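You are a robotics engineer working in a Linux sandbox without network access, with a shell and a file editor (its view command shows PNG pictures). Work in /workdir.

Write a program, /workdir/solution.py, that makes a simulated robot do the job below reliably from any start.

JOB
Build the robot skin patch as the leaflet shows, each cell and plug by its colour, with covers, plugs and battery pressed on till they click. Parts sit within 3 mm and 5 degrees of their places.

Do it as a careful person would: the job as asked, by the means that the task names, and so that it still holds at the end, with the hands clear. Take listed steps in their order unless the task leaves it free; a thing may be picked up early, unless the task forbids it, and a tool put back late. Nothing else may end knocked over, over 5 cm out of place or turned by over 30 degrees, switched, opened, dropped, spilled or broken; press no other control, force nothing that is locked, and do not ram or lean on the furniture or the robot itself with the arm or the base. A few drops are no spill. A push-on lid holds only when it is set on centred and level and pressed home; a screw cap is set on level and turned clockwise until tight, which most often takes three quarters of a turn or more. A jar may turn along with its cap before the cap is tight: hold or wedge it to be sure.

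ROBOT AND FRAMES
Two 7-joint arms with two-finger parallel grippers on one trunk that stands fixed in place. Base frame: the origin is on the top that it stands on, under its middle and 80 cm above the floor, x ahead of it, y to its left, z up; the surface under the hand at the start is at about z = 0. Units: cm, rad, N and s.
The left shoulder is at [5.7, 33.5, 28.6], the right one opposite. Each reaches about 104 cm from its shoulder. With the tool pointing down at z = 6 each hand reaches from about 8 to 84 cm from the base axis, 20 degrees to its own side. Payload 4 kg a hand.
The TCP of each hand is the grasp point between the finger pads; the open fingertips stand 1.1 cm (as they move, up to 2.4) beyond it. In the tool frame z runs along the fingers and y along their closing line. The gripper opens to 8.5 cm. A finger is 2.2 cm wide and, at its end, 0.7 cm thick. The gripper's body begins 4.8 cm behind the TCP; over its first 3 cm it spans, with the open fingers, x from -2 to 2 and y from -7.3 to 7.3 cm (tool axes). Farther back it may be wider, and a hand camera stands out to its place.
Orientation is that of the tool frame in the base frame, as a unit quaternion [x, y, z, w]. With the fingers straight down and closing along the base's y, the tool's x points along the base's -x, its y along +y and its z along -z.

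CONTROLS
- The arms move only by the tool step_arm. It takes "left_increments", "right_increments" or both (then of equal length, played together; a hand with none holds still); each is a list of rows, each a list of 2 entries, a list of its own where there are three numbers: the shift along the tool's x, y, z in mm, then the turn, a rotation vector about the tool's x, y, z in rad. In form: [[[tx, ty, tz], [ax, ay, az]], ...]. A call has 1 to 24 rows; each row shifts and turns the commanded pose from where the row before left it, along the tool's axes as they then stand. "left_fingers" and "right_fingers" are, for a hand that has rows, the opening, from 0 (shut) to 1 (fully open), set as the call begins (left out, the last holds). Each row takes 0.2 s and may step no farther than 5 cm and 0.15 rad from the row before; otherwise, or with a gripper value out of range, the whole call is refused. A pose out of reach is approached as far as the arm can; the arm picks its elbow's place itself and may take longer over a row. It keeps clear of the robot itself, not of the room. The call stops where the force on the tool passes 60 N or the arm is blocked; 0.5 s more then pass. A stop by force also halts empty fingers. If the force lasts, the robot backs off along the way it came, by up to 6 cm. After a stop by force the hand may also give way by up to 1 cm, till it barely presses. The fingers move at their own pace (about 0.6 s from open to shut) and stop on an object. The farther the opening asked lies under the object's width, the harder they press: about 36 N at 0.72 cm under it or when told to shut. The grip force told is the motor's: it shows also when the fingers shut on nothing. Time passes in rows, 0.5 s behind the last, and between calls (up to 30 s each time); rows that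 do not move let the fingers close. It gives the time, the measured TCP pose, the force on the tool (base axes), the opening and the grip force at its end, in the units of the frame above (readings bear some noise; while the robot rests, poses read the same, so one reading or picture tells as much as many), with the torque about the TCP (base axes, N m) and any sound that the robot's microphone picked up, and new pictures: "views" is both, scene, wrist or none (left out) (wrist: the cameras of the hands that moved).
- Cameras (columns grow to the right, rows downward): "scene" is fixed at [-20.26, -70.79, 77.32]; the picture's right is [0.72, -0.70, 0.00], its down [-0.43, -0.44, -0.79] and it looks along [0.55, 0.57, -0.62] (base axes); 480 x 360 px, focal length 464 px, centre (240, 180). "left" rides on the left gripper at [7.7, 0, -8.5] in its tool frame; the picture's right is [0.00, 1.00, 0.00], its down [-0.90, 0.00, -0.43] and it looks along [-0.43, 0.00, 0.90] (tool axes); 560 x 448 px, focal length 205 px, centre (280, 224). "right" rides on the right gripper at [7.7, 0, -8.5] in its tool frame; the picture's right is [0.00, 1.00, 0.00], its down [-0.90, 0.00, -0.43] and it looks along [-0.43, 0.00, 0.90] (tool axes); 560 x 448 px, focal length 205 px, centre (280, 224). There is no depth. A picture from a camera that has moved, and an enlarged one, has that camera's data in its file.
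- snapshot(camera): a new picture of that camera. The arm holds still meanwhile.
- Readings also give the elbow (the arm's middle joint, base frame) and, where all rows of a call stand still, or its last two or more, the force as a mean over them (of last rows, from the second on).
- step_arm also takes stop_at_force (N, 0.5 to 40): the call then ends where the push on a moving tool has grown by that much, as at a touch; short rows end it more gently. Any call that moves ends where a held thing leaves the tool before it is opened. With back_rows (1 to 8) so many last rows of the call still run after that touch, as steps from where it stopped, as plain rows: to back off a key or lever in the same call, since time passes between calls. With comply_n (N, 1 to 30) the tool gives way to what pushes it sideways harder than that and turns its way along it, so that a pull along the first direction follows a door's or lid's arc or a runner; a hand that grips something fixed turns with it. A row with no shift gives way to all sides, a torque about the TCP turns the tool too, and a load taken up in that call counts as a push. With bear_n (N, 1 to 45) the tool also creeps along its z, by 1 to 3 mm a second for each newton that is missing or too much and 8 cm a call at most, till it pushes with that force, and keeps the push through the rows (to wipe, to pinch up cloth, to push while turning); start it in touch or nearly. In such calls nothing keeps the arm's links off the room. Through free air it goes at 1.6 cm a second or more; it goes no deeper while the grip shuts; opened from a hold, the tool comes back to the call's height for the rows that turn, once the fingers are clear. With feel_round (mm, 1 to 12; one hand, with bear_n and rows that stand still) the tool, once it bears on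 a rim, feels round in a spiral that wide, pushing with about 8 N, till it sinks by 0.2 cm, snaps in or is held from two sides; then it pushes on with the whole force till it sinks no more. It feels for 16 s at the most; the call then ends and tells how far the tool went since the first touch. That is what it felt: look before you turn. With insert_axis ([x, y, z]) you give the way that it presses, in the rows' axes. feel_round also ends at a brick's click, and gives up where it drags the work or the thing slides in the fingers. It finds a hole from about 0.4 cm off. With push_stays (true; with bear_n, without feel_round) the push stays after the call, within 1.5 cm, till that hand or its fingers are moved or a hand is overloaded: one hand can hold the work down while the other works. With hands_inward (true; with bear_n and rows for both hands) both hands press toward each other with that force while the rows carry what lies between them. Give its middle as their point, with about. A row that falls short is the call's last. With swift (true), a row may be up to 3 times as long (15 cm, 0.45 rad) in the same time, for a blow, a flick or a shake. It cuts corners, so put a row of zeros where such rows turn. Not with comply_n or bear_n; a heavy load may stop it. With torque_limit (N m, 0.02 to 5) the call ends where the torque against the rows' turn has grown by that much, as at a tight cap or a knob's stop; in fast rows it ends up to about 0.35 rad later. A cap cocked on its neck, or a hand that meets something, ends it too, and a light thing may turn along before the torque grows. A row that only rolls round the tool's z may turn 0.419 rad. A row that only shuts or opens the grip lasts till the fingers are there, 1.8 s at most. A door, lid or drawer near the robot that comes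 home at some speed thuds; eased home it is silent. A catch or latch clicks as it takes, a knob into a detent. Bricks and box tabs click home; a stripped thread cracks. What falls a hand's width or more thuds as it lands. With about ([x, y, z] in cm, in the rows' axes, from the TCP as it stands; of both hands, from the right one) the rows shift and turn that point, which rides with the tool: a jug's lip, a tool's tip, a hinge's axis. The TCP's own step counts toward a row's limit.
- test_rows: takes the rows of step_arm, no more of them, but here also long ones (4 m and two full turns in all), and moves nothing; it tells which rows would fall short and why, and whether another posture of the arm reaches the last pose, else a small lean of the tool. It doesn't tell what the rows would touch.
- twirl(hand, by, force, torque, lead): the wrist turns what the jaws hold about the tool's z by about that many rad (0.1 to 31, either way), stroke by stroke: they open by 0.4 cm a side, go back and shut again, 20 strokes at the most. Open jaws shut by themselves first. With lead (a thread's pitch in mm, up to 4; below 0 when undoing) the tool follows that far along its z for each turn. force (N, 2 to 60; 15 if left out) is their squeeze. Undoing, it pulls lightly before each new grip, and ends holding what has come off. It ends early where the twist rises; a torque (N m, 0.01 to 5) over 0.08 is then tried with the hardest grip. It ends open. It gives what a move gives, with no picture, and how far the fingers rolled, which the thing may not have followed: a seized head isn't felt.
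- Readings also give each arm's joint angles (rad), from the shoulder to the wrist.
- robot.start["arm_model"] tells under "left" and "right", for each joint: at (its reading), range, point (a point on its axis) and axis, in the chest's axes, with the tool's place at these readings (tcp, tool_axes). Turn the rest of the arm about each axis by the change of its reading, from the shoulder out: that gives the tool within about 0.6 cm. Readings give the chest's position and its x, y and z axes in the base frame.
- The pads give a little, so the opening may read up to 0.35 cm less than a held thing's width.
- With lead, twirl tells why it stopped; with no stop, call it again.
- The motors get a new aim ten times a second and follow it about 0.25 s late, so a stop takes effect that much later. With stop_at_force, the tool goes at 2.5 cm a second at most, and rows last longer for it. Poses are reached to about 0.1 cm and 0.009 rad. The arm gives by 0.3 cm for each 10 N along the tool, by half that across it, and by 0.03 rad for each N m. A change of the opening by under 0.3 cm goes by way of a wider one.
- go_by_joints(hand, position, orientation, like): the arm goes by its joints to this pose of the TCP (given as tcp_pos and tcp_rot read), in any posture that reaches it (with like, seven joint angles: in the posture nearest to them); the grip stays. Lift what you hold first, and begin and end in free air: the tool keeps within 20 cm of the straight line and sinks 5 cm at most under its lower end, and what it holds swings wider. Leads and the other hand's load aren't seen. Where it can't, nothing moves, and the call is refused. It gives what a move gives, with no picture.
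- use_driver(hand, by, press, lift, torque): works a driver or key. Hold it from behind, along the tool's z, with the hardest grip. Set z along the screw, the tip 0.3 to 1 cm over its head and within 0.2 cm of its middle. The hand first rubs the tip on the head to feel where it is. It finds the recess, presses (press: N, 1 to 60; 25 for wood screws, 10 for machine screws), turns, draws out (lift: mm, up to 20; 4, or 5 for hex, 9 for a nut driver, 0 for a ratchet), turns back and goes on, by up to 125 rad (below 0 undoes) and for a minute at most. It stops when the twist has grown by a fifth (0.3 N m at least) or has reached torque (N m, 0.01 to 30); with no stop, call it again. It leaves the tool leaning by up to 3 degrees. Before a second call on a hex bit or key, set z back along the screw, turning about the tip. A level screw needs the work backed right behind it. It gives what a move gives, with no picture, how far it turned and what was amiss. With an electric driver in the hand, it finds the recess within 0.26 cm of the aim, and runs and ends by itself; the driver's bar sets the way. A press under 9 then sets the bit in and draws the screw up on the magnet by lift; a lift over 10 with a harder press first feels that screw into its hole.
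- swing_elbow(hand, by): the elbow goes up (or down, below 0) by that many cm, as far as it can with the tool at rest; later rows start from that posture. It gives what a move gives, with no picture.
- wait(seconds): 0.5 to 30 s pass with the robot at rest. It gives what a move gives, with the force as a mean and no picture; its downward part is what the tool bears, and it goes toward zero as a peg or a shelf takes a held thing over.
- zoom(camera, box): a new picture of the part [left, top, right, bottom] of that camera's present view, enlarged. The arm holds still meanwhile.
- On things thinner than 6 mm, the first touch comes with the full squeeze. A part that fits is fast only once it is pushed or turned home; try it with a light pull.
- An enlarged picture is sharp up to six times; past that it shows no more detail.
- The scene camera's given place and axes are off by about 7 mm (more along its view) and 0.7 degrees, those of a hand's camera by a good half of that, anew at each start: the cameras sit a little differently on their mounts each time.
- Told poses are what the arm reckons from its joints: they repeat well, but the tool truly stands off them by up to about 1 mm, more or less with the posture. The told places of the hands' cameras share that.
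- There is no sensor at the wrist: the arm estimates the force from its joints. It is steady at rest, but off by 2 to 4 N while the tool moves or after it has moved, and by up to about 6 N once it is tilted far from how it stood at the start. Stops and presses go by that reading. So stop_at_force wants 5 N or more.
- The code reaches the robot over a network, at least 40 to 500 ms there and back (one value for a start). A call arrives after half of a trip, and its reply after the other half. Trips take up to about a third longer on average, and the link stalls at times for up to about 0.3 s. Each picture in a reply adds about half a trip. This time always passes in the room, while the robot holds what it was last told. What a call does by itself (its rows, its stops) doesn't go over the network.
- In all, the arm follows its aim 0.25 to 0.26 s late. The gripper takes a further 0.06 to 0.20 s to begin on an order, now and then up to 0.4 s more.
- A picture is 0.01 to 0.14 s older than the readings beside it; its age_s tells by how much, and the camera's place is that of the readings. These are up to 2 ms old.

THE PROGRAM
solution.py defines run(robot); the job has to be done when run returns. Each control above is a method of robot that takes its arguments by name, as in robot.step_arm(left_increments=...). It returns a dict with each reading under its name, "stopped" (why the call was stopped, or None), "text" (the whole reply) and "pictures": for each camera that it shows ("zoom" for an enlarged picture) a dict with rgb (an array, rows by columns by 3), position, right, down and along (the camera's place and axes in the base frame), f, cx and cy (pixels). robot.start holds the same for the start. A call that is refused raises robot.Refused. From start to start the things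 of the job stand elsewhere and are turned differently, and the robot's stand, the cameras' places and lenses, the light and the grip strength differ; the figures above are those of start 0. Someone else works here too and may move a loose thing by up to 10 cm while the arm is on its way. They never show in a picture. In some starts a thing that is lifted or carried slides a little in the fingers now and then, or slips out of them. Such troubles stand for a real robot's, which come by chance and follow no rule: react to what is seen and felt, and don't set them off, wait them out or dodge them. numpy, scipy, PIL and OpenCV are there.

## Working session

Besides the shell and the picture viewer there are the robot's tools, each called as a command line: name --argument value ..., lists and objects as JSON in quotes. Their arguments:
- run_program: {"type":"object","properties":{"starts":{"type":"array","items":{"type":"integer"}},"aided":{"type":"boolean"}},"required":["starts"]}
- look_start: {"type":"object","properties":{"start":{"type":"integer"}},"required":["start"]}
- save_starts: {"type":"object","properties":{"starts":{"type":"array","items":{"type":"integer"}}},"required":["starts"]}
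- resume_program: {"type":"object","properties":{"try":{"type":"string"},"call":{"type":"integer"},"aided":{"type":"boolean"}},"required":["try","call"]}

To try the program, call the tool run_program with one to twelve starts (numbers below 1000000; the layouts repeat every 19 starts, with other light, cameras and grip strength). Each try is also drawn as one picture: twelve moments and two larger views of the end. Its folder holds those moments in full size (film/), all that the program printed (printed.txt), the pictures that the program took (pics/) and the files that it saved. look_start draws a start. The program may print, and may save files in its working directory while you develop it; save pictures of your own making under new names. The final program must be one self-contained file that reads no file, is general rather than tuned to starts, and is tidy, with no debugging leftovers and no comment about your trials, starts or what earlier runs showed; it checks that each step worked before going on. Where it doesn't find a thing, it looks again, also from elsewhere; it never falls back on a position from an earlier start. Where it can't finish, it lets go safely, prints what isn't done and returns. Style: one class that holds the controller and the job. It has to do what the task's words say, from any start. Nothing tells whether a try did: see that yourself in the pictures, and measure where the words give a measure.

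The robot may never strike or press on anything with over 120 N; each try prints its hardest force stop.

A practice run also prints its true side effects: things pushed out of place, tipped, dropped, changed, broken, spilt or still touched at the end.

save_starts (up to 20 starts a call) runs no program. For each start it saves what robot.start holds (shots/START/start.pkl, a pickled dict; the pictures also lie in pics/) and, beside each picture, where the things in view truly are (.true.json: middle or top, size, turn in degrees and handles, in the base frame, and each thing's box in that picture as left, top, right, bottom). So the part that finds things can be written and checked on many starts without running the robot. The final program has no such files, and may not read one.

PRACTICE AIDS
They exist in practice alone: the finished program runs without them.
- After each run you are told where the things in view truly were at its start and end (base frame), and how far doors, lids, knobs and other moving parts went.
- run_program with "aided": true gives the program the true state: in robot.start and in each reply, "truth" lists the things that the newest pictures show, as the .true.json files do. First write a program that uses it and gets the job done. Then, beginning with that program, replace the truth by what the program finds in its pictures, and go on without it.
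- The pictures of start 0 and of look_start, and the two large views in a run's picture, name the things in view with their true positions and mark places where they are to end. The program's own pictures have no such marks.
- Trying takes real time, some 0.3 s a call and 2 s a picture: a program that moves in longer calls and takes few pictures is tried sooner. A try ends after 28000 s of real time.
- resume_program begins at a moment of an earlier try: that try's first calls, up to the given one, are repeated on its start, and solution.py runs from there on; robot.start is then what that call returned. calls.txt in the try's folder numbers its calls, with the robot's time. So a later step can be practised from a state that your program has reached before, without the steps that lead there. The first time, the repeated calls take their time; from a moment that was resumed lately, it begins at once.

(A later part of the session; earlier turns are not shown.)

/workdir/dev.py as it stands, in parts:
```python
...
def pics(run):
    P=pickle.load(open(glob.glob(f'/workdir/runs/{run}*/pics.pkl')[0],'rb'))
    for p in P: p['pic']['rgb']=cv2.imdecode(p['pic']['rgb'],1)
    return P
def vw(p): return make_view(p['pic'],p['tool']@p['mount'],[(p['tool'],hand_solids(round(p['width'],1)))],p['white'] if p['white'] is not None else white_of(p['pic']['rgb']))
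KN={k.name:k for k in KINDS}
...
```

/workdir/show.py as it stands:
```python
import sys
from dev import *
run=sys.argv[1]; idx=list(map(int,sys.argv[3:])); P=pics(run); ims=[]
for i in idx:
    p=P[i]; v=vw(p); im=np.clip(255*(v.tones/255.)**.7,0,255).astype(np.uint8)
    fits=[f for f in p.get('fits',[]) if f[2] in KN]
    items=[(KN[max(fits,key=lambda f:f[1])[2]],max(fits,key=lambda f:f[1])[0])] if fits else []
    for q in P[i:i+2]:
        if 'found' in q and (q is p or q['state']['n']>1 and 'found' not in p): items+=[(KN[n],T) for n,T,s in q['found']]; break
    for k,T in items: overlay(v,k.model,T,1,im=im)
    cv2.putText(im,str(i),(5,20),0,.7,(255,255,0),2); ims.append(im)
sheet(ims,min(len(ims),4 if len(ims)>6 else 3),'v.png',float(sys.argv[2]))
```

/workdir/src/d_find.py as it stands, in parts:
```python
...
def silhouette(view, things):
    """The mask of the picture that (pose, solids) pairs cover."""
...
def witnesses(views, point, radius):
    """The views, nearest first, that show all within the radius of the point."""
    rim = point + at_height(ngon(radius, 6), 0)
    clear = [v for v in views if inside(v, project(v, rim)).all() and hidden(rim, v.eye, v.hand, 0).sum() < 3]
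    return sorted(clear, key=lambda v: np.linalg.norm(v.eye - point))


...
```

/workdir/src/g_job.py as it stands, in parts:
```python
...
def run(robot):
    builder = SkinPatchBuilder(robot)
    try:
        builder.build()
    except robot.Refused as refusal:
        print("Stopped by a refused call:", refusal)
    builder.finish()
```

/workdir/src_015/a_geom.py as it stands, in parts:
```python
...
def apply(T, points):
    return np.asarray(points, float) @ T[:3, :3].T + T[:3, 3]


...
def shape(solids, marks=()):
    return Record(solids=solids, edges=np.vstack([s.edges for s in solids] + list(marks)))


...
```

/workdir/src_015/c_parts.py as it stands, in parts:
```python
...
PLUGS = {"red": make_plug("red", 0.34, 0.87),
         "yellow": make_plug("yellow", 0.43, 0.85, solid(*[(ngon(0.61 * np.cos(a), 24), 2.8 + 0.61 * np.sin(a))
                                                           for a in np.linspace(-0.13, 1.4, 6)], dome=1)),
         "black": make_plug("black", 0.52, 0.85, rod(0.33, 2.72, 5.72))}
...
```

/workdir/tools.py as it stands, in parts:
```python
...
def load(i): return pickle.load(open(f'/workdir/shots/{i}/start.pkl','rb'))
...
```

```bash
cd /workdir && python show.py 015_start25 0.6 46 47 53 54 && cp v.png v1.png && python show.py 015_start30 0.6 87 88 115 116 && cp v.png v2.png && python show.py 015_start20 0.6 104 105 143 144 145 146 && cp v.png v3.png && python - <<'E'
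import cv2,numpy as np
ims=[cv2.imread(f'/workdir/v{i}.png') for i in (1,2,3)]
w=max(i.shape[1] for i in ims)
cv2.imwrite('/workdir/v.png',np.vstack([np.pad(i,((0,0),(0,w-i.shape[1]),(0,0))) for i in ims]))
E
```

```text
(no output)
```

View /workdir/v.png

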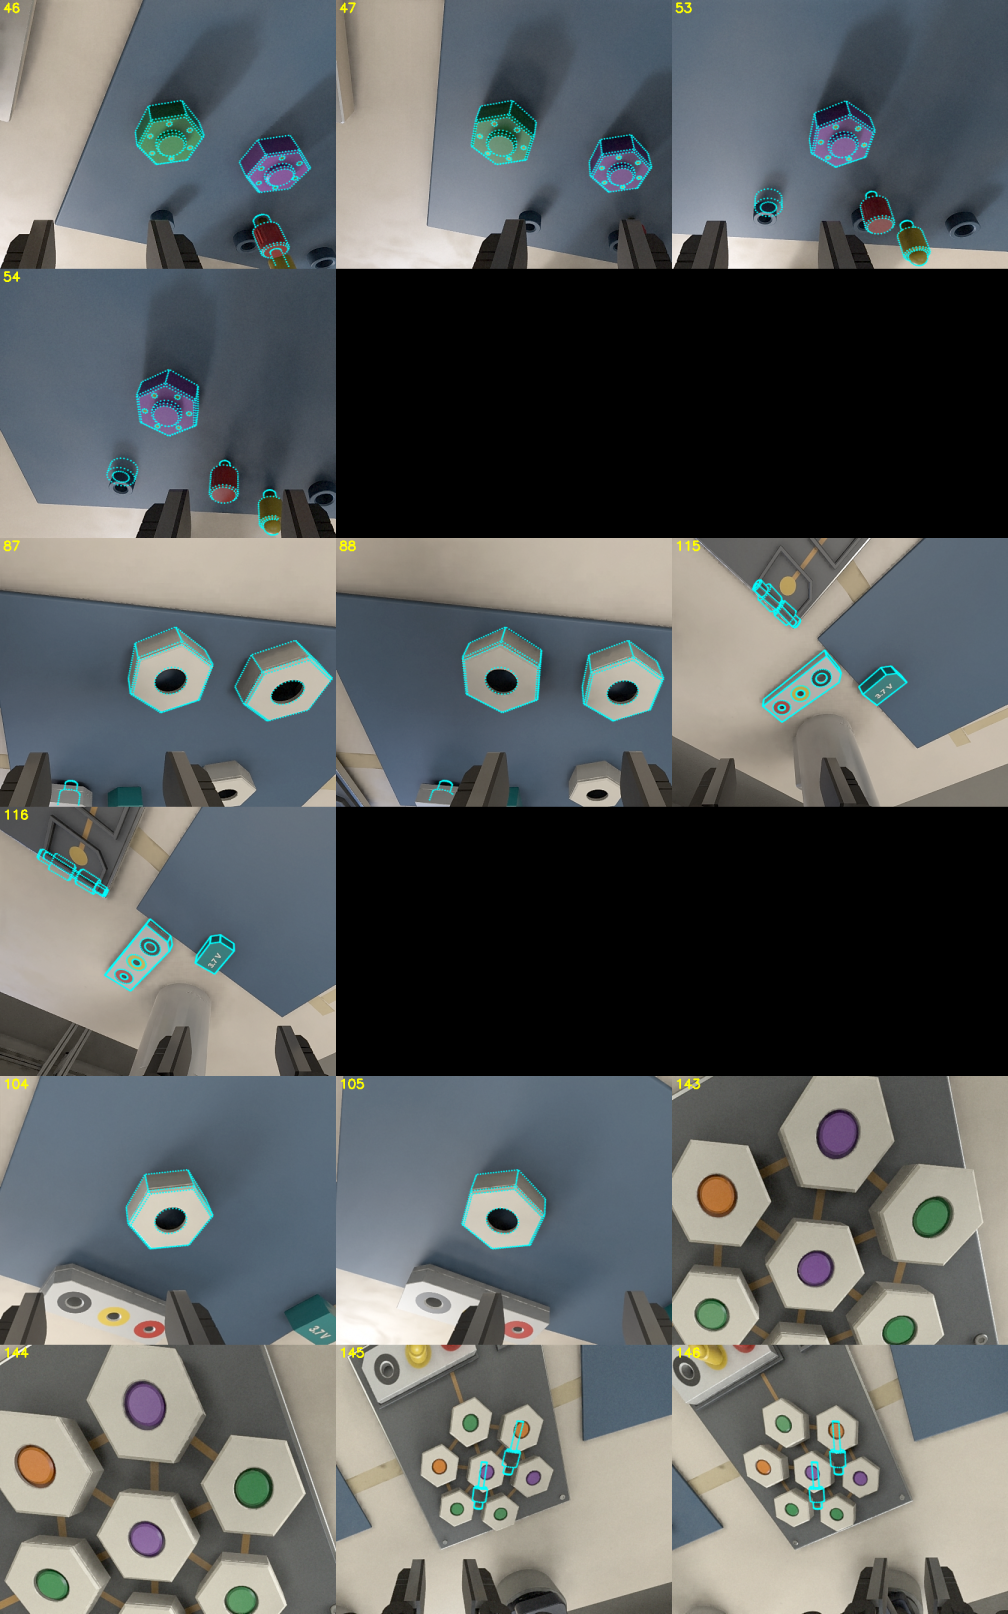

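```bash
cd /workdir && for f in runs/01[1-5]*/log.txt; do if grep -q "left the tool" $f; then echo "## $f"; awk '/^== /{k=$0} /left the tool/{print k; print p2; print p1; print; c=6} c>0&&/seen/{print substr($0,1,230); c=0} {if($0~/^    c[0-9]+ [lr]/){p2=p1; p1=$0}}' $f | cut -c1-230; fi; done
```

```text
## runs/014_start16/log.txt
== battery [9.2, -6.8] c491
    c503 r t898.7 3 [13.16, -40.26, 5.67] F[3.3, 0.4, -4.2] w2.99   
    c504 r t904.5 24 [31.15, -17.73, 11.5] F[0.1, 0.9, -1.9] w0.0   
    c505 r t905.6 14 [31.15, -17.72, 11.5] F[0.7, 0.7, -1.0] w0.0  STOP stopped in row 1 (right hand): the held thing left the tool 
  seen battery [35.5, -7.5, 1.9] t6 s0.34
## runs/015_start20/log.txt
== cover [-6.8, -4.8] c328
    c338 r t657.8 1 [38.01, -34.2, 3.76] F[-0.2, 0.0, -0.2] w4.16 {'fingers': 0.0}  
    c339 r t659.5 4 [37.99, -34.18, 5.74] F[0.4, -0.6, -0.1] w4.16   
    c340 r t663.4 24 [27.62, -17.53, 7.84] F[-0.3, 0.7, -0.8] w0.0  STOP stopped in row 15 (right hand): the held thing left the tool 
  seen hub [21.3, -22.8, 1.6] t1 s0.63; cover [31.0, -22.1, 1.7] t2 s0.52
## runs/015_start24/log.txt
== cover [-9.6, 0.0] c303
    c313 r t604.1 1 [31.53, -37.36, 3.84] F[-0.7, 0.4, 0.6] w4.14 {'fingers': 0.0}  
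    c314 r t605.8 4 [31.55, -37.4, 5.85] F[-1.1, 1.3, -0.2] w4.14   
    c315 r t610.0 19 [34.29, -16.45, 8.43] F[0.0, 0.3, -0.9] w0.0  STOP stopped in row 16 (right hand): the held thing left the tool 
  seen cover [33.1, -24.1, 1.5] t1 s0.53; black plug [25.4, -8.7, 2.6] t92 s0.38
```

```bash
cd /workdir && cat src/exp4.py; python - <<'E'
import pickle
P=pickle.load(open('/workdir/runs/015_start14/pics.pkl','rb'))
print([(i,p['ctx']) for i,p in enumerate(P) if i>28])
E
```

```text
_EXP=[[47.82,25.8]]+@@
def _experiment(robot):
    b=SkinPatchBuilder(robot); b.unfold()
    for hand in ("right","left"):
        b.find_carrier(hand); b.survey(hand,28,0)
    done=[]
    def fresh(kind):
        c=[p for p in b.loose if p.kind is kind and not any(p is q for q in done)]
        spot=middle_of(min(c,key=lambda p:middle_of(p)[0])); old=b.loose
        b.take_in(b.views_of(spot,9,2*kind.radius+11))
        part=min((p for p in b.loose if p.kind is kind),key=lambda p:distance_to(p,spot))
        b.loose=[p for p in old if not(p.kind is kind and distance_to(p,spot)<1)]+[part]
        return part
    def turn(kind,levels,around):
        _say('== turn',kind.name,levels); part=fresh(kind)
        for level in levels:
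            relief=b.relief(without=part)
            for spot in free_spots(kind,relief,np.array(around,float)):
                move=b.plan(kind,part.pose,[set_on(kind,R,spot) for R in rests(kind,level)],relief)
                if move: break
            if not move: _say('NONE'); return
            _say(f"  plan {move.hand} {move.cost:.1f} w{move.width} pick {_p(move.pick)} place {_p(move.place)}")
            part.score=0.3
            if not b.pick(part,move): return
            b.set_down([move.goal],move.place); part=b.loose[-1]
        done.append(part); _ctx.append('close '+kind.name); b.views_of(middle_of(part),9,2*kind.radius+11); _pics[-1]['believed']=(kind.name,part.pose); _ctx.pop()
    def drop(kind,xy,tilt):
        _say('== drop',kind.name); part=fresh(kind); relief=b.relief(without=part)
        goals=[pose([*apply(b.carrier(),[*xy,0])[:2],7])@spin(k*np.pi/4)@lean(tilt)@spin(np.pi/2) for k in range(8)]
        move=b.plan(kind,part.pose,goals,relief)
        if move and b.pick(part,move):
            b.travel(move.place); b.let_go(2); spot=move.goal[:3,3]*[1,1,0]+1.5*UP
            _ctx.append('around '+kind.name); b.views_of(spot,20,34); _ctx.pop(); _ctx.append('close '+kind.name); b.views_of(spot,12,20); _ctx.pop()
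    y=b.carrier()[1,3]
    turn(CELLS['green'],[0],(30,y+52)); turn(CELLS['orange'],[0,-1],(20,y+45)); turn(CELLS['purple'],[0],(18,y+18))
    turn(COVER,[0],(34,y-56)); turn(COVER,[0],(26,y-28)); turn(COVER,[0,-1],(22,y-56)); turn(COVER,[0,-1],(30,y-28)); turn(BATTERY,[0,-1],(22,y-38))
    drop(CELLS['green'],(-7,2),1.0); drop(COVER,(0,-3),1.0)
    _ctx.append('final')
    for hand in ('right','left'):
        b.take_turn(hand)
        for yy in 14*np.arange(5): b.overview(28,yy*SIDES[hand])
    _pics[-1]['final']=dict(carrier=b.carrier(),mats=b.mats,loose=[(p.kind.name,p.pose,p.score) for p in b.loose])
    b.take_turn(None); robot.step_arm(left_increments=[STILL],right_increments=[STILL],views='both')
_normal=_run
def _run(robot):
    (_experiment if any(np.allclose(robot.start['left_tcp_pos'][:2],p,atol=.1) for p in _EXP) else _normal)(robot)
[(29, 'find_carrier'), (30, 'find_carrier'), (31, 'find_carrier'), (32, 'find_carrier'), (33, 'find_carrier'), (34, 'survey'), (35, 'survey'), (36, 'survey'), (37, 'survey'), (38, 'survey'), (39, ''), (40, ''), (41, 'pick'), (42, 'look_around'), (43, 'look_around'), (44, ''), (45, ''), (46, 'pick'), (47, ''), (48, ''), (49, 'pick'), (50, ''), (51, ''), (52, 'pick'), (53, 'measure_grip'), (54, 'measure_grip'), (55, 'close cover'), (56, 'close cover'), (57, ''), (58, ''), (59, 'pick'), (60, 'measure_grip'), (61, 'close cover'), (62, 'close cover'), (63, ''), (64, ''), (65, 'pick'), (66, 'measure_grip'), (67, 'pick'), (68, 'look_around'), (69, 'look_around'), (70, ''), (71, ''), (72, 'pick'), (73, 'measure_grip'), (74, 'pick'), (75, ''), (76, ''), (77, 'pick'), (78, 'measure_grip'), (79, ''), (80, ''), (81, 'pick'), (82, 'look_around'), (83, 'look_around'), (84, ''), (85, ''), (86, 'pick'), (87, 'around cover'), (88, 'around cover'),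 (89, 'close cover'), (90, 'close cover'), (91, 'final'), (92, 'final'), (93, 'final'), (94, 'final'), (95, 'final'), (96, 'final'), (97, 'final'), (98, 'final'), (99, 'final'), (100, 'final')]
```

```bash
cd /workdir && grep -n "^==\|plan\|FAILED\|NONE\|SET_DOWN" runs/015_start14/log.txt | cut -c1-170; python show.py 015_start14 0.6 55 61 67 68 74 81 82 89 92 93 94 95
```

```text
187:== turn green cell [0]
193:  plan left 5.2 w3.0 pick [27.62, 35.89, 3.24] tilt 26.8 yaw -63.0 place [31.04, 43.67, 3.31] tilt 59.4 yaw -55.5
205:  PICK FAILED
206:== turn orange cell [0, -1]
212:  plan left 6.1 w3.4 pick [35.64, 7.15, 3.73] tilt 53.7 yaw 51.8 place [21.53, 44.88, 2.74] tilt 36.0 yaw 30.0
221:  PICK FAILED
222:== turn purple cell [0]
229:  plan right 7.5 w3.4 pick [33.22, 24.1, 3.5] tilt 35.6 yaw -29.9 place [34.97, 28.32, 3.08] tilt 54.0 yaw 120.0
241:  PICK FAILED
242:== turn cover [0]
248:  plan left 4.8 w4.16 pick [31.55, -26.54, 3.21] tilt 36.0 yaw -120.2 place [34.14, 33.97, 4.19] tilt 59.4 yaw 25.5
270:  SET_DOWN
275:== turn cover [0]
282:  plan right 3.7 w4.16 pick [32.4, -41.98, 3.19] tilt 35.9 yaw 0.1 place [25.86, -45.97, 4.19] tilt 59.4 yaw 25.5
301:  SET_DOWN
306:== turn cover [0, -1]
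312:  plan right 3.8 w4.16 pick [32.85, -35.0, 3.14] tilt 44.5 yaw -0.1 place [33.06, 40.38, 3.93] tilt 52.2 yaw 63.4
329:  SET_DOWN
330:  plan left 4.3 w4.16 pick [32.76, 43.69, 5.92] tilt 59.2 yaw -55.7 place [33.24, 42.22, 2.72] tilt 36.0 yaw 10.0
344:  PICK FAILED
345:== turn cover [0, -1]
352:  plan right 3.1 w4.16 pick [35.47, -52.64, 2.99] tilt 36.7 yaw 70.0 place [37.02, 30.45, 4.47] tilt 52.2 yaw 63.4
373:  SET_DOWN
374:  plan left 4.1 w4.16 pick [36.7, 34.08, 7.54] tilt 65.9 yaw -46.4 place [36.87, 31.85, 3.32] tilt 27.0 yaw -10.0
386:  PICK FAILED
387:== turn battery [0, -1]
394:  plan right 2.1 w3.0 pick [21.29, -53.6, 3.26] tilt 43.9 yaw -84.0 place [18.82, 38.58, 3.36] tilt 45.0 yaw 120.0
411:  SET_DOWN
412:NONE
413:== drop green cell
432:  PICK FAILED
433:== drop cover
461:  TRAVEL FAILED [28.0, 0.0, 24.0] tilt 0.0 yaw 0.0 [-1.3, -0.7, -1.6, 1.7, -0.7, 1.4, -0.2]
```

View /workdir/v.png

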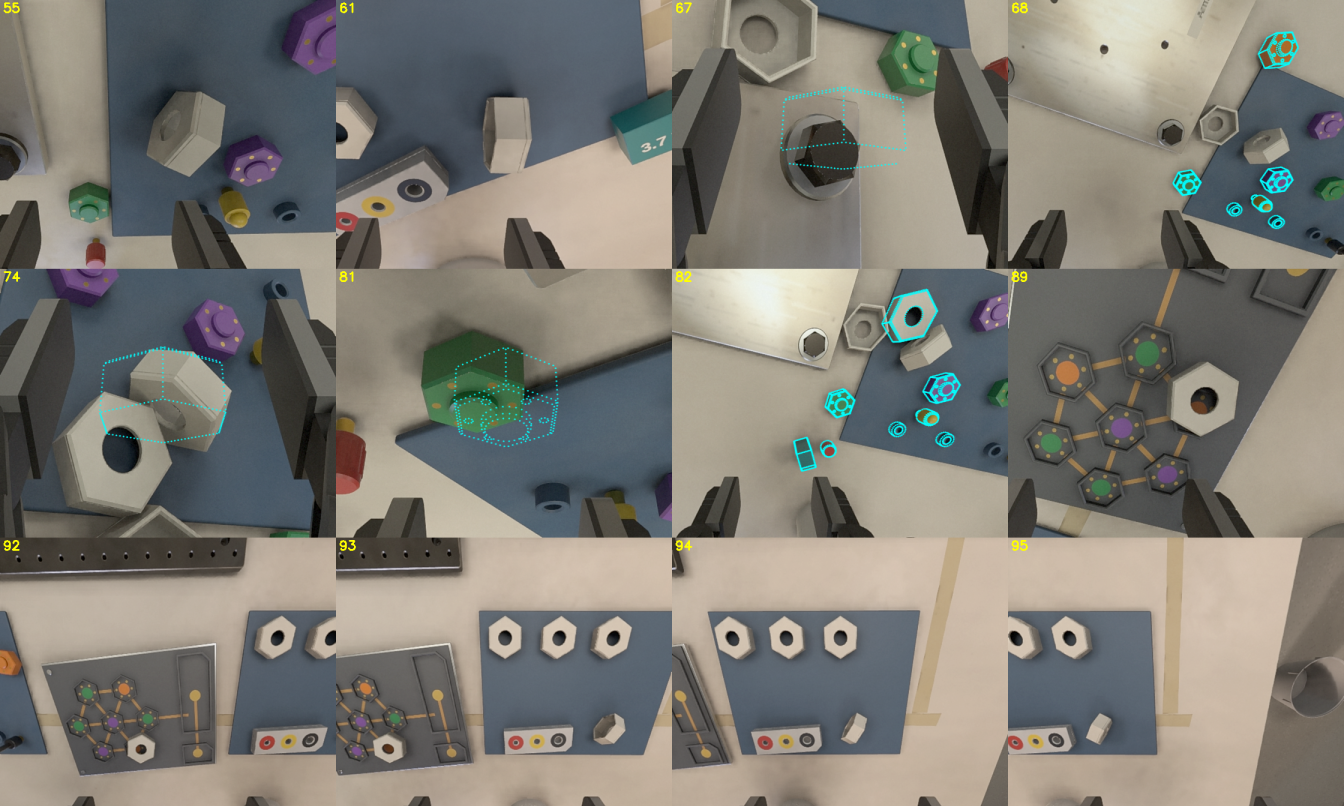

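```bash
cd /workdir && awk '/^== yellow/{n++} /^== black/{n=0} n>=1' runs/015_start27/log.txt | grep -v "^    c\|fit " | cut -c1-210; grep END runs/015_start25/log.txt | tail -1; grep -h "DETOUR" runs/014*/log.txt runs/015_start2[0-6]/log.txt runs/015_start30/log.txt | cut -c1-200 | head -30
```

```text
== yellow plug [9.2, 2.6] c419
  seen yellow plug [18.3, 34.2, 0.8] t90 s0.60
  DETOUR left 3.3 w1.7 pick [19.03, 34.41, 3.03] tilt 27.3 yaw -4.6 place [30.0, 29.25, 3.7] tilt 27.0 yaw -90.0 level 0>0
  SET_DOWN
END yellow plug False try 1 cpu 70 real 775
== yellow plug [9.2, 2.6] c436
  seen black plug [24.2, 28.3, 2.4] t0 s0.77; yellow plug [30.1, 30.2, 1.4] t89 s0.57; holder [24.1, 24.6, 1.0] t0 s0.43; holder [24.0, 31.5, 1.0] t0 s0.66
  DETOUR left 1.1 w1.7 pick [30.28, 30.5, 3.54] tilt 10.1 yaw 91.0 place [30.34, 30.0, 3.57] tilt 9.0 yaw 0.0 level 0>0
  SET_DOWN
END yellow plug False try 2 cpu 74 real 805
== yellow plug [9.2, 2.6] c453
  seen black plug [24.2, 28.3, 2.4] t0 s0.72; yellow plug [29.9, 29.8, 1.5] t90 s0.64; holder [24.1, 24.6, 1.0] t0 s0.44; holder [24.0, 31.5, 1.0] t0 s0.63
  DETOUR left 0.7 w1.7 pick [30.26, 29.57, 3.56] tilt 10.6 yaw 0.6 place [30.34, 30.0, 3.57] tilt 9.0 yaw 0.0 level 0>0
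  SET_DOWN
END yellow plug False try 3 cpu 78 real 830
== yellow plug [9.2, 2.6] c495
  seen yellow plug [30.0, 30.1, 1.5] t90 s0.70; holder [24.1, 24.6, 1.0] t0 s0.44; holder [24.0, 31.5, 1.0] t1 s0.63
  DETOUR left 0.8 w1.7 pick [30.3, 29.82, 3.66] tilt 12.0 yaw 1.2 place [30.35, 30.0, 3.67] tilt 9.0 yaw 0.0 level 0>0
  SET_DOWN
END yellow plug False try 4 cpu 87 real 909
== yellow plug [9.2, 2.6] c512
  seen yellow plug [29.9, 30.0, 1.4] t90 s0.71; holder [24.0, 24.5, 1.0] t0 s0.41; holder [24.0, 31.5, 1.0] t1 s0.65
  plan left 6.1 w1.7 pick [31.36, 29.95, 3.45] tilt 26.9 yaw 0.5 place [33.59, -7.19, 5.34] tilt 63.0 yaw -89.7 level 0>1
  seat ok togo [0.02, 0.03, 0.18] clicks 10
END yellow plug True try 5 cpu 90 real 948
== battery [9.2, -6.8] c533
  seen battery [28.8, -42.9, 1.6] t0 s0.61
  plan right 1.5 w3.0 pick [28.73, -43.3, 4.05] tilt 18.0 yaw -103.7 place [24.23, -8.77, 4.81] tilt 18.0 yaw 90.0 level 1>1
  seat ok togo [-0.03, -0.06, -0.04] clicks 11
END battery True try 1 cpu 93 real 994
END battery True try 1 cpu 82 real 862
  DETOUR left 2.5 pick [20.18, 23.65, 3.29] tilt 21.7 yaw -5.9 to [30.96, 25.48, 1.44] tilt 90.0 yaw 35.2
  DETOUR left 2.2 pick [32.4, 24.63, 3.56] tilt 13.5 yaw 126.0 to [28.21, 26.28, 1.45] tilt 90.0 yaw -99.0
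  DETOUR left 0.9 pick [30.23, 25.61, 3.65] tilt 10.2 yaw -8.0 to [30.28, 27.79, 1.45] tilt 90.0 yaw -8.9
  DETOUR right 1.5 pick [20.98, -54.27, 3.54] tilt 26.6 yaw -3.3 to [30.0, -32.0, 0.6] tilt 0.0 yaw -92.6
  DETOUR right 1.6 w4.0 pick [19.98, -31.49, 3.34] tilt 31.6 yaw 35.6 place [31.33, -30.0, 3.28] tilt 36.0 yaw -0.0 level 1>1
  DETOUR left 2.0 w1.7 pick [26.47, 37.69, 3.69] tilt 18.5 yaw 36.1 place [30.0, 29.28, 3.7] tilt 18.0 yaw -90.0 level 0>0
```

```bash
cd /workdir && cat t13.py; cat > t16.py <<'E'
from dev import *
import glob,sys
from multiprocessing import Pool
K=PLUGS['black']
def one(run):
    P=pics(run); out=[]
    for i,p in enumerate(P):
        if 'found' not in p: continue
        s=p['state']
        for n,T,sc in p['found']:
            if n!='black plug': continue
            views=[vw(q) for q in P[i-s['n']+1:i+1]]
            m=apply(T,K.middle); views=witnesses(views,m,1.5)[:3]
            if not views: continue
            others=[(T2,KN[n2].model.solids) for n2,T2,_ in s['loose'] if n2!='black plug' and n2!='holder']+[(s['carrier']@T2,KN[n2].model.solids) for n2,T2,f in s['slots'] if f]
            val=[];lk=[];vis=[];pin=[];con=[]
            for v in views:
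                body=silhouette(v,[(T,K.model.solids[1:])]); free=~silhouette(v,v.hand+others); b=body&free
                tip=silhouette(v,[(T,K.model.solids[:1])])&~body&free
                halo=(cv2.dilate(body.astype(np.uint8),np.ones((15,15)))>0)&~body&~tip
                val.append(np.median(v.paleness[b]) if b.any() else 9); lk.append(v.masks['black'][b].mean() if b.any() else 0); vis.append(b.sum()/body.sum()); pin.append(v.masks['yellow'][tip].mean() if tip.sum()>10 else np.nan)
                con.append(np.median(v.paleness[b])/np.median(v.paleness[halo]) if b.any() else 9)
            out.append(f"{run[:3]}_{run[9:]} {i} n{s['n']} {m.round(0)} t{np.degrees(np.arccos(T[2,2])):.0f} s{sc:.2f} val{np.mean(val):.2f} like{np.mean(lk):.2f} vis{np.mean(vis):.2f} pin{np.nanmean(pin):.2f} con{np.mean(con):.2f}")
    return out
runs=[r.split('/')[-2] for r in sorted(glob.glob('runs/01[45]*/pics.pkl')) if r.split('/')[-2] not in('015_start0','015_start9','015_start14','015_start21','015_start29')]
import warnings; warnings.simplefilter('ignore')
with Pool(2) as p:
    L=[l for o in p.map(one,runs) for l in o]
L.sort(key=lambda l:l.split(' s0')[1])
print('\n'.join(L[:60])); print('...',len(L)); print('\n'.join(L[60::6]))
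E
OMP_NUM_THREADS=1 python t16.py
```

```text
from t11 import *
P=pics('014_start12'); S=[i for i,p in enumerate(P) if 'state' in p]
for i in S[:2]+[130]:
    st=P[i]['state']; b=builder({**st,'loose':st['old']},P[i]['hand']); t=time.time(); old=list(b.loose)
    b.take_in([vw(p) for p in P[i-st['n']+1:i+1]])
    print(i,round(time.time()-t,1),'; '.join(f"{p.kind.name} {np.round(middle_of(p),1)} t{np.degrees(np.arccos(p.pose[2,2])):.0f} s{p.score:.2f}" for p in b.loose if not any(p is q for q in old)))
015_23 216 n5 [28. -0.  3.] t82 s0.34 val0.25 like0.93 vis0.41 pin0.00 con0.25
015_23 248 n5 [27. -3.  2.] t94 s0.34 val0.29 like0.75 vis0.25 pinnan con0.30
015_23 167 n5 [23. -7.  1.] t93 s0.34 val0.32 like0.48 vis0.22 pin0.00 con0.69
015_23 131 n5 [31. -0.  3.] t82 s0.34 val0.32 like0.96 vis0.44 pin0.00 con0.28
015_23 24 n5 [25. -6.  2.] t91 s0.34 val0.34 like0.51 vis1.00 pin0.00 con0.93
015_23 190 n2 [ 23. -19.   1.] t80 s0.34 val0.35 like0.47 vis0.79 pin0.00 con1.10
015_30 8 n5 [23.  8.  3.] t98 s0.34 val0.36 like0.44 vis1.00 pin0.00 con1.11
015_23 275 n2 [32. -2.  2.] t115 s0.35 val0.18 like0.74 vis0.08 pinnan con0.19
015_23 183 n2 [35. -3.  3.] t94 s0.35 val0.20 like0.91 vis0.18 pinnan con0.25
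015_20 146 n2 [23. -3.  2.] t84 s0.35 val0.21 like0.98 vis0.41 pin0.01 con0.25
015_23 216 n5 [34. -3.  3.] t88 s0.35 val0.22 like0.80 vis0.31 pinnan con0.20
015_23 248 n5 [29. -0.  2.] t102 s0.35 val0.23 like0.81 vis0.22 pinnan con0.23
015_23 273 n5 [32. -1.  3.] t103 s0.35 val0.28 like0.72 vis0.15 pinnan con0.29
014_3 8 n5 [ 45. -54.   2.] t8 s0.35 val0.30 like0.65 vis1.00 pinnan con0.53
014_3 8 n5 [ 44. -56.   2.] t6 s0.35 val0.30 like0.71 vis1.00 pinnan con0.81
015_23 197 n2 [32.  1.  3.] t96 s0.35 val0.30 like0.79 vis0.27 pinnan con0.26
015_23 232 n5 [31. -0.  3.] t79 s0.35 val0.30 like0.95 vis0.44 pin0.00 con0.28
015_30 116 n2 [ 15. -12.   2.] t106 s0.35 val0.32 like0.58 vis1.00 pin0.00 con0.58
015_23 232 n5 [ 23. -19.   1.] t79 s0.35 val0.32 like0.64 vis1.00 pin0.00 con0.85
015_23 263 n5 [33. -8.  2.] t97 s0.35 val0.32 like0.65 vis0.36 pinnan con0.45
015_23 248 n5 [32.  0.  3.] t91 s0.35 val0.32 like0.85 vis0.52 pinnan con0.70
015_23 131 n5 [ 23. -19.   1.] t91 s0.35 val0.33 like0.55 vis1.00 pin0.00 con0.85
015_23 167 n5 [32.  1.  3.] t97 s0.35 val0.33 like0.60 vis0.16 pinnan con0.37
015_23 263 n5 [28. -8.  3.] t94 s0.35 val0.33 like0.64 vis0.32 pinnan con0.28
015_23 234 n2 [ 27. -19.   1.] t85 s0.35 val0.33 like0.66 vis0.88 pin0.00 con0.81
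015_23 234 n2 [ 23. -19.   0.] t95 s0.35 val0.34 like0.46 vis0.84 pin0.00 con1.02
015_23 248 n5 [ 23. -19.   1.] t91 s0.35 val0.34 like0.46 vis1.00 pin0.00 con0.84
015_23 147 n5 [ 33. -19.   1.] t83 s0.35 val0.37 like0.47 vis1.00 pin0.00 con0.85
015_20 121 n5 [22.  4.  2.] t93 s0.36 val0.20 like0.96 vis0.36 pin0.00 con0.19
015_23 147 n5 [29. -6.  3.] t92 s0.36 val0.21 like0.87 vis0.28 pinnan con0.22
015_23 253 n5 [29. -1.  2.] t99 s0.36 val0.21 like0.96 vis0.33 pinnan con0.22
015_23 268 n5 [33. -3.  2.] t76 s0.36 val0.23 like0.88 vis0.39 pin0.00 con0.21
015_23 211 n5 [28. -0.  2.] t81 s0.36 val0.24 like0.84 vis0.36 pin0.00 con0.24
015_23 268 n5 [33. -8.  2.] t100 s0.36 val0.26 like0.78 vis0.32 pinnan con0.40
015_23 172 n5 [32.  1.  3.] t97 s0.36 val0.26 like0.82 vis0.34 pinnan con0.25
015_23 190 n2 [ 28. -16.   1.] t83 s0.36 val0.28 like0.78 vis0.25 pin0.00 con0.90
015_23 227 n2 [32. -0.  3.] t80 s0.36 val0.28 like0.85 vis0.32 pin0.00 con0.26
015_23 263 n5 [27. -2.  3.] t100 s0.36 val0.29 like0.69 vis0.30 pinnan con0.25
015_30 8 n5 [ 16. -15.   2.] t96 s0.36 val0.31 like0.68 vis0.92 pin0.00 con0.65
015_23 190 n2 [ 27. -18.   0.] t94 s0.36 val0.31 like0.77 vis0.20 pin0.00 con0.73
015_23 188 n5 [31. -1.  2.] t86 s0.36 val0.31 like0.93 vis0.36 pin0.00 con0.29
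015_23 284 n2 [ 40. -17.   1.] t90 s0.36 val0.34 like0.69 vis1.00 pin0.00 con0.46
015_23 188 n5 [ 32. -19.   1.] t94 s0.36 val0.36 like0.35 vis0.32 pin0.00 con0.47
015_30 8 n5 [26. -3.  3.] t92 s0.36 val0.36 like0.61 vis1.00 pin0.00 con1.01
015_23 289 n5 [ 28. -18.   1.] t89 s0.36 val0.37 like0.38 vis0.36 pin0.00 con0.87
015_23 131 n5 [ 33. -19.   1.] t87 s0.36 val0.38 like0.46 vis1.00 pin0.00 con0.85
015_23 211 n5 [34. -3.  2.] t97 s0.36 val0.39 like0.62 vis0.23 pinnan con0.47
015_23 263 n5 [29. -1.  3.] t89 s0.36 val0.47 like0.50 vis0.22 pinnan con0.89
015_23 24 n5 [25.  9.  2.] t17 s0.37 val0.21 like0.52 vis1.00 pin0.00 con0.77
015_20 121 n5 [25. -1.  2.] t79 s0.37 val0.21 like0.92 vis0.34 pin0.00 con0.22
015_23 190 n2 [ 35. -14.   1.] t89 s0.37 val0.24 like0.94 vis0.26 pin0.00 con0.56
015_20 146 n2 [20.  2.  2.] t94 s0.37 val0.25 like0.96 vis0.36 pin0.00 con0.25
015_23 243 n2 [27. -3.  2.] t97 s0.37 val0.26 like0.91 vis0.28 pinnan con0.76
015_23 188 n5 [27. -4.  2.] t95 s0.37 val0.28 like0.88 vis0.33 pinnan con0.25
015_23 216 n5 [25. -7.  2.] t108 s0.37 val0.29 like0.55 vis0.10 pinnan con0.27
015_23 232 n5 [28. -8.  3.] t97 s0.37 val0.30 like0.65 vis0.27 pinnan con0.27
015_23 190 n2 [ 38. -14.   1.] t99 s0.37 val0.30 like0.72 vis0.34 pin0.00 con0.70
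015_23 152 n5 [32.  0.  2.] t91 s0.37 val0.31 like0.87 vis0.41 pinnan con0.29
015_20 8 n5 [21.  4.  2.] t102 s0.37 val0.32 like0.60 vis1.00 pin0.00 con0.93
015_23 232 n5 [ 28. -18.   1.] t69 s0.37 val0.35 like0.60 vis0.45 pin0.00 con0.91
... 269
015_23 211 n5 [ 33. -19.   1.] t87 s0.37 val0.38 like0.36 vis1.00 pin0.00 con0.85
015_23 162 n5 [30. -6.  2.] t98 s0.38 val0.25 like0.66 vis0.31 pinnan con0.26
015_23 234 n2 [ 31. -15.   2.] t99 s0.38 val0.30 like0.56 vis0.52 pinnan con0.96
015_23 268 n5 [32.  0.  3.] t98 s0.38 val0.35 like0.58 vis0.18 pinnan con0.49
015_23 188 n5 [28. -8.  3.] t86 s0.39 val0.33 like0.66 vis0.29 pinnan con0.30
015_23 174 n2 [32.  1.  3.] t89 s0.40 val0.22 like0.76 vis0.16 pinnan con0.23
015_30 116 n2 [ 15. -15.   1.] t88 s0.40 val0.31 like0.62 vis1.00 pin0.00 con0.84
015_23 284 n2 [29. -1.  2.] t95 s0.41 val0.17 like0.92 vis0.24 pinnan con0.18
015_23 289 n5 [28. -8.  3.] t98 s0.41 val0.31 like0.74 vis0.30 pinnan con0.31
015_23 174 n2 [29. -1.  2.] t93 s0.42 val0.17 like0.99 vis0.38 pinnan con0.20
015_23 206 n2 [27. -3.  2.] t97 s0.42 val0.27 like0.86 vis0.30 pinnan con0.69
015_23 289 n5 [29. -1.  1.] t101 s0.42 val0.37 like0.57 vis0.21 pinnan con0.40
015_23 273 n5 [29. -1.  3.] t92 s0.43 val0.19 like0.92 vis0.28 pinnan con0.18
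015_23 289 n5 [30. -6.  2.] t95 s0.43 val0.23 like0.72 vis0.24 pinnan con0.23
015_23 273 n5 [32.  0.  3.] t94 s0.43 val0.28 like0.88 vis0.36 pinnan con0.24
015_23 227 n2 [30. -6.  2.] t94 s0.44 val0.18 like0.88 vis0.15 pinnan con0.17
015_23 284 n2 [28. -8.  2.] t92 s0.44 val0.27 like0.79 vis0.27 pinnan con0.34
014_9 34 n5 [27. 22.  2.] t0 s0.46 val0.10 like0.70 vis1.00 pin0.00 con0.37
015_23 273 n5 [25. -4.  2.] t93 s0.47 val0.23 like0.97 vis0.24 pinnan con0.24
015_23 227 n2 [29. -1.  2.] t96 s0.48 val0.19 like0.93 vis0.25 pinnan con0.17
014_12 17 n5 [29. 16.  2.] t1 s0.49 val0.23 like0.80 vis1.00 pin0.00 con0.44
015_23 234 n2 [ 30. -19.   0.] t93 s0.49 val0.35 like0.53 vis0.42 pin0.00 con0.43
015_23 190 n2 [ 29. -19.   1.] t93 s0.50 val0.40 like0.53 vis0.49 pin0.00 con0.50
015_23 206 n2 [35. -3.  2.] t97 s0.51 val0.22 like0.73 vis0.16 pinnan con0.21
015_23 167 n5 [30. -1.  3.] t89 s0.53 val0.16 like0.78 vis0.23 pinnan con0.15
014_12 142 n5 [29. 16.  2.] t0 s0.54 val0.24 like0.80 vis1.00 pin0.07 con0.47
015_23 234 n2 [ 34. -18.   1.] t91 s0.55 val4.62 like0.48 vis0.05 pin0.00 con4.65
015_23 234 n2 [ 32. -19.   0.] t96 s0.56 val0.37 like0.43 vis0.45 pin0.00 con0.45
015_23 188 n5 [25.  9.  1.] t88 s0.57 val0.24 like0.51 vis1.00 pin0.49 con0.79
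015_23 291 n2 [ 30. -19.  -0.] t95 s0.57 val0.37 like0.52 vis0.47 pin0.00 con0.47
015_25 17 n5 [28. 20.  2.] t0 s0.60 val0.15 like0.62 vis1.00 pin0.00 con0.45
014_9 155 n2 [27. 22.  2.] t0 s0.61 val0.06 like0.82 vis1.00 pin0.04 con0.22
015_23 131 n5 [25.  9.  1.] t88 s0.63 val0.24 like0.50 vis1.00 pin0.51 con0.78
014_3 17 n5 [21.  7.  2.] t0 s0.66 val0.13 like0.67 vis1.00 pin0.00 con0.41
014_12 211 n2 [29. 16.  2.] t0 s0.70 val0.18 like0.85 vis1.00 pin0.88 con0.48
```

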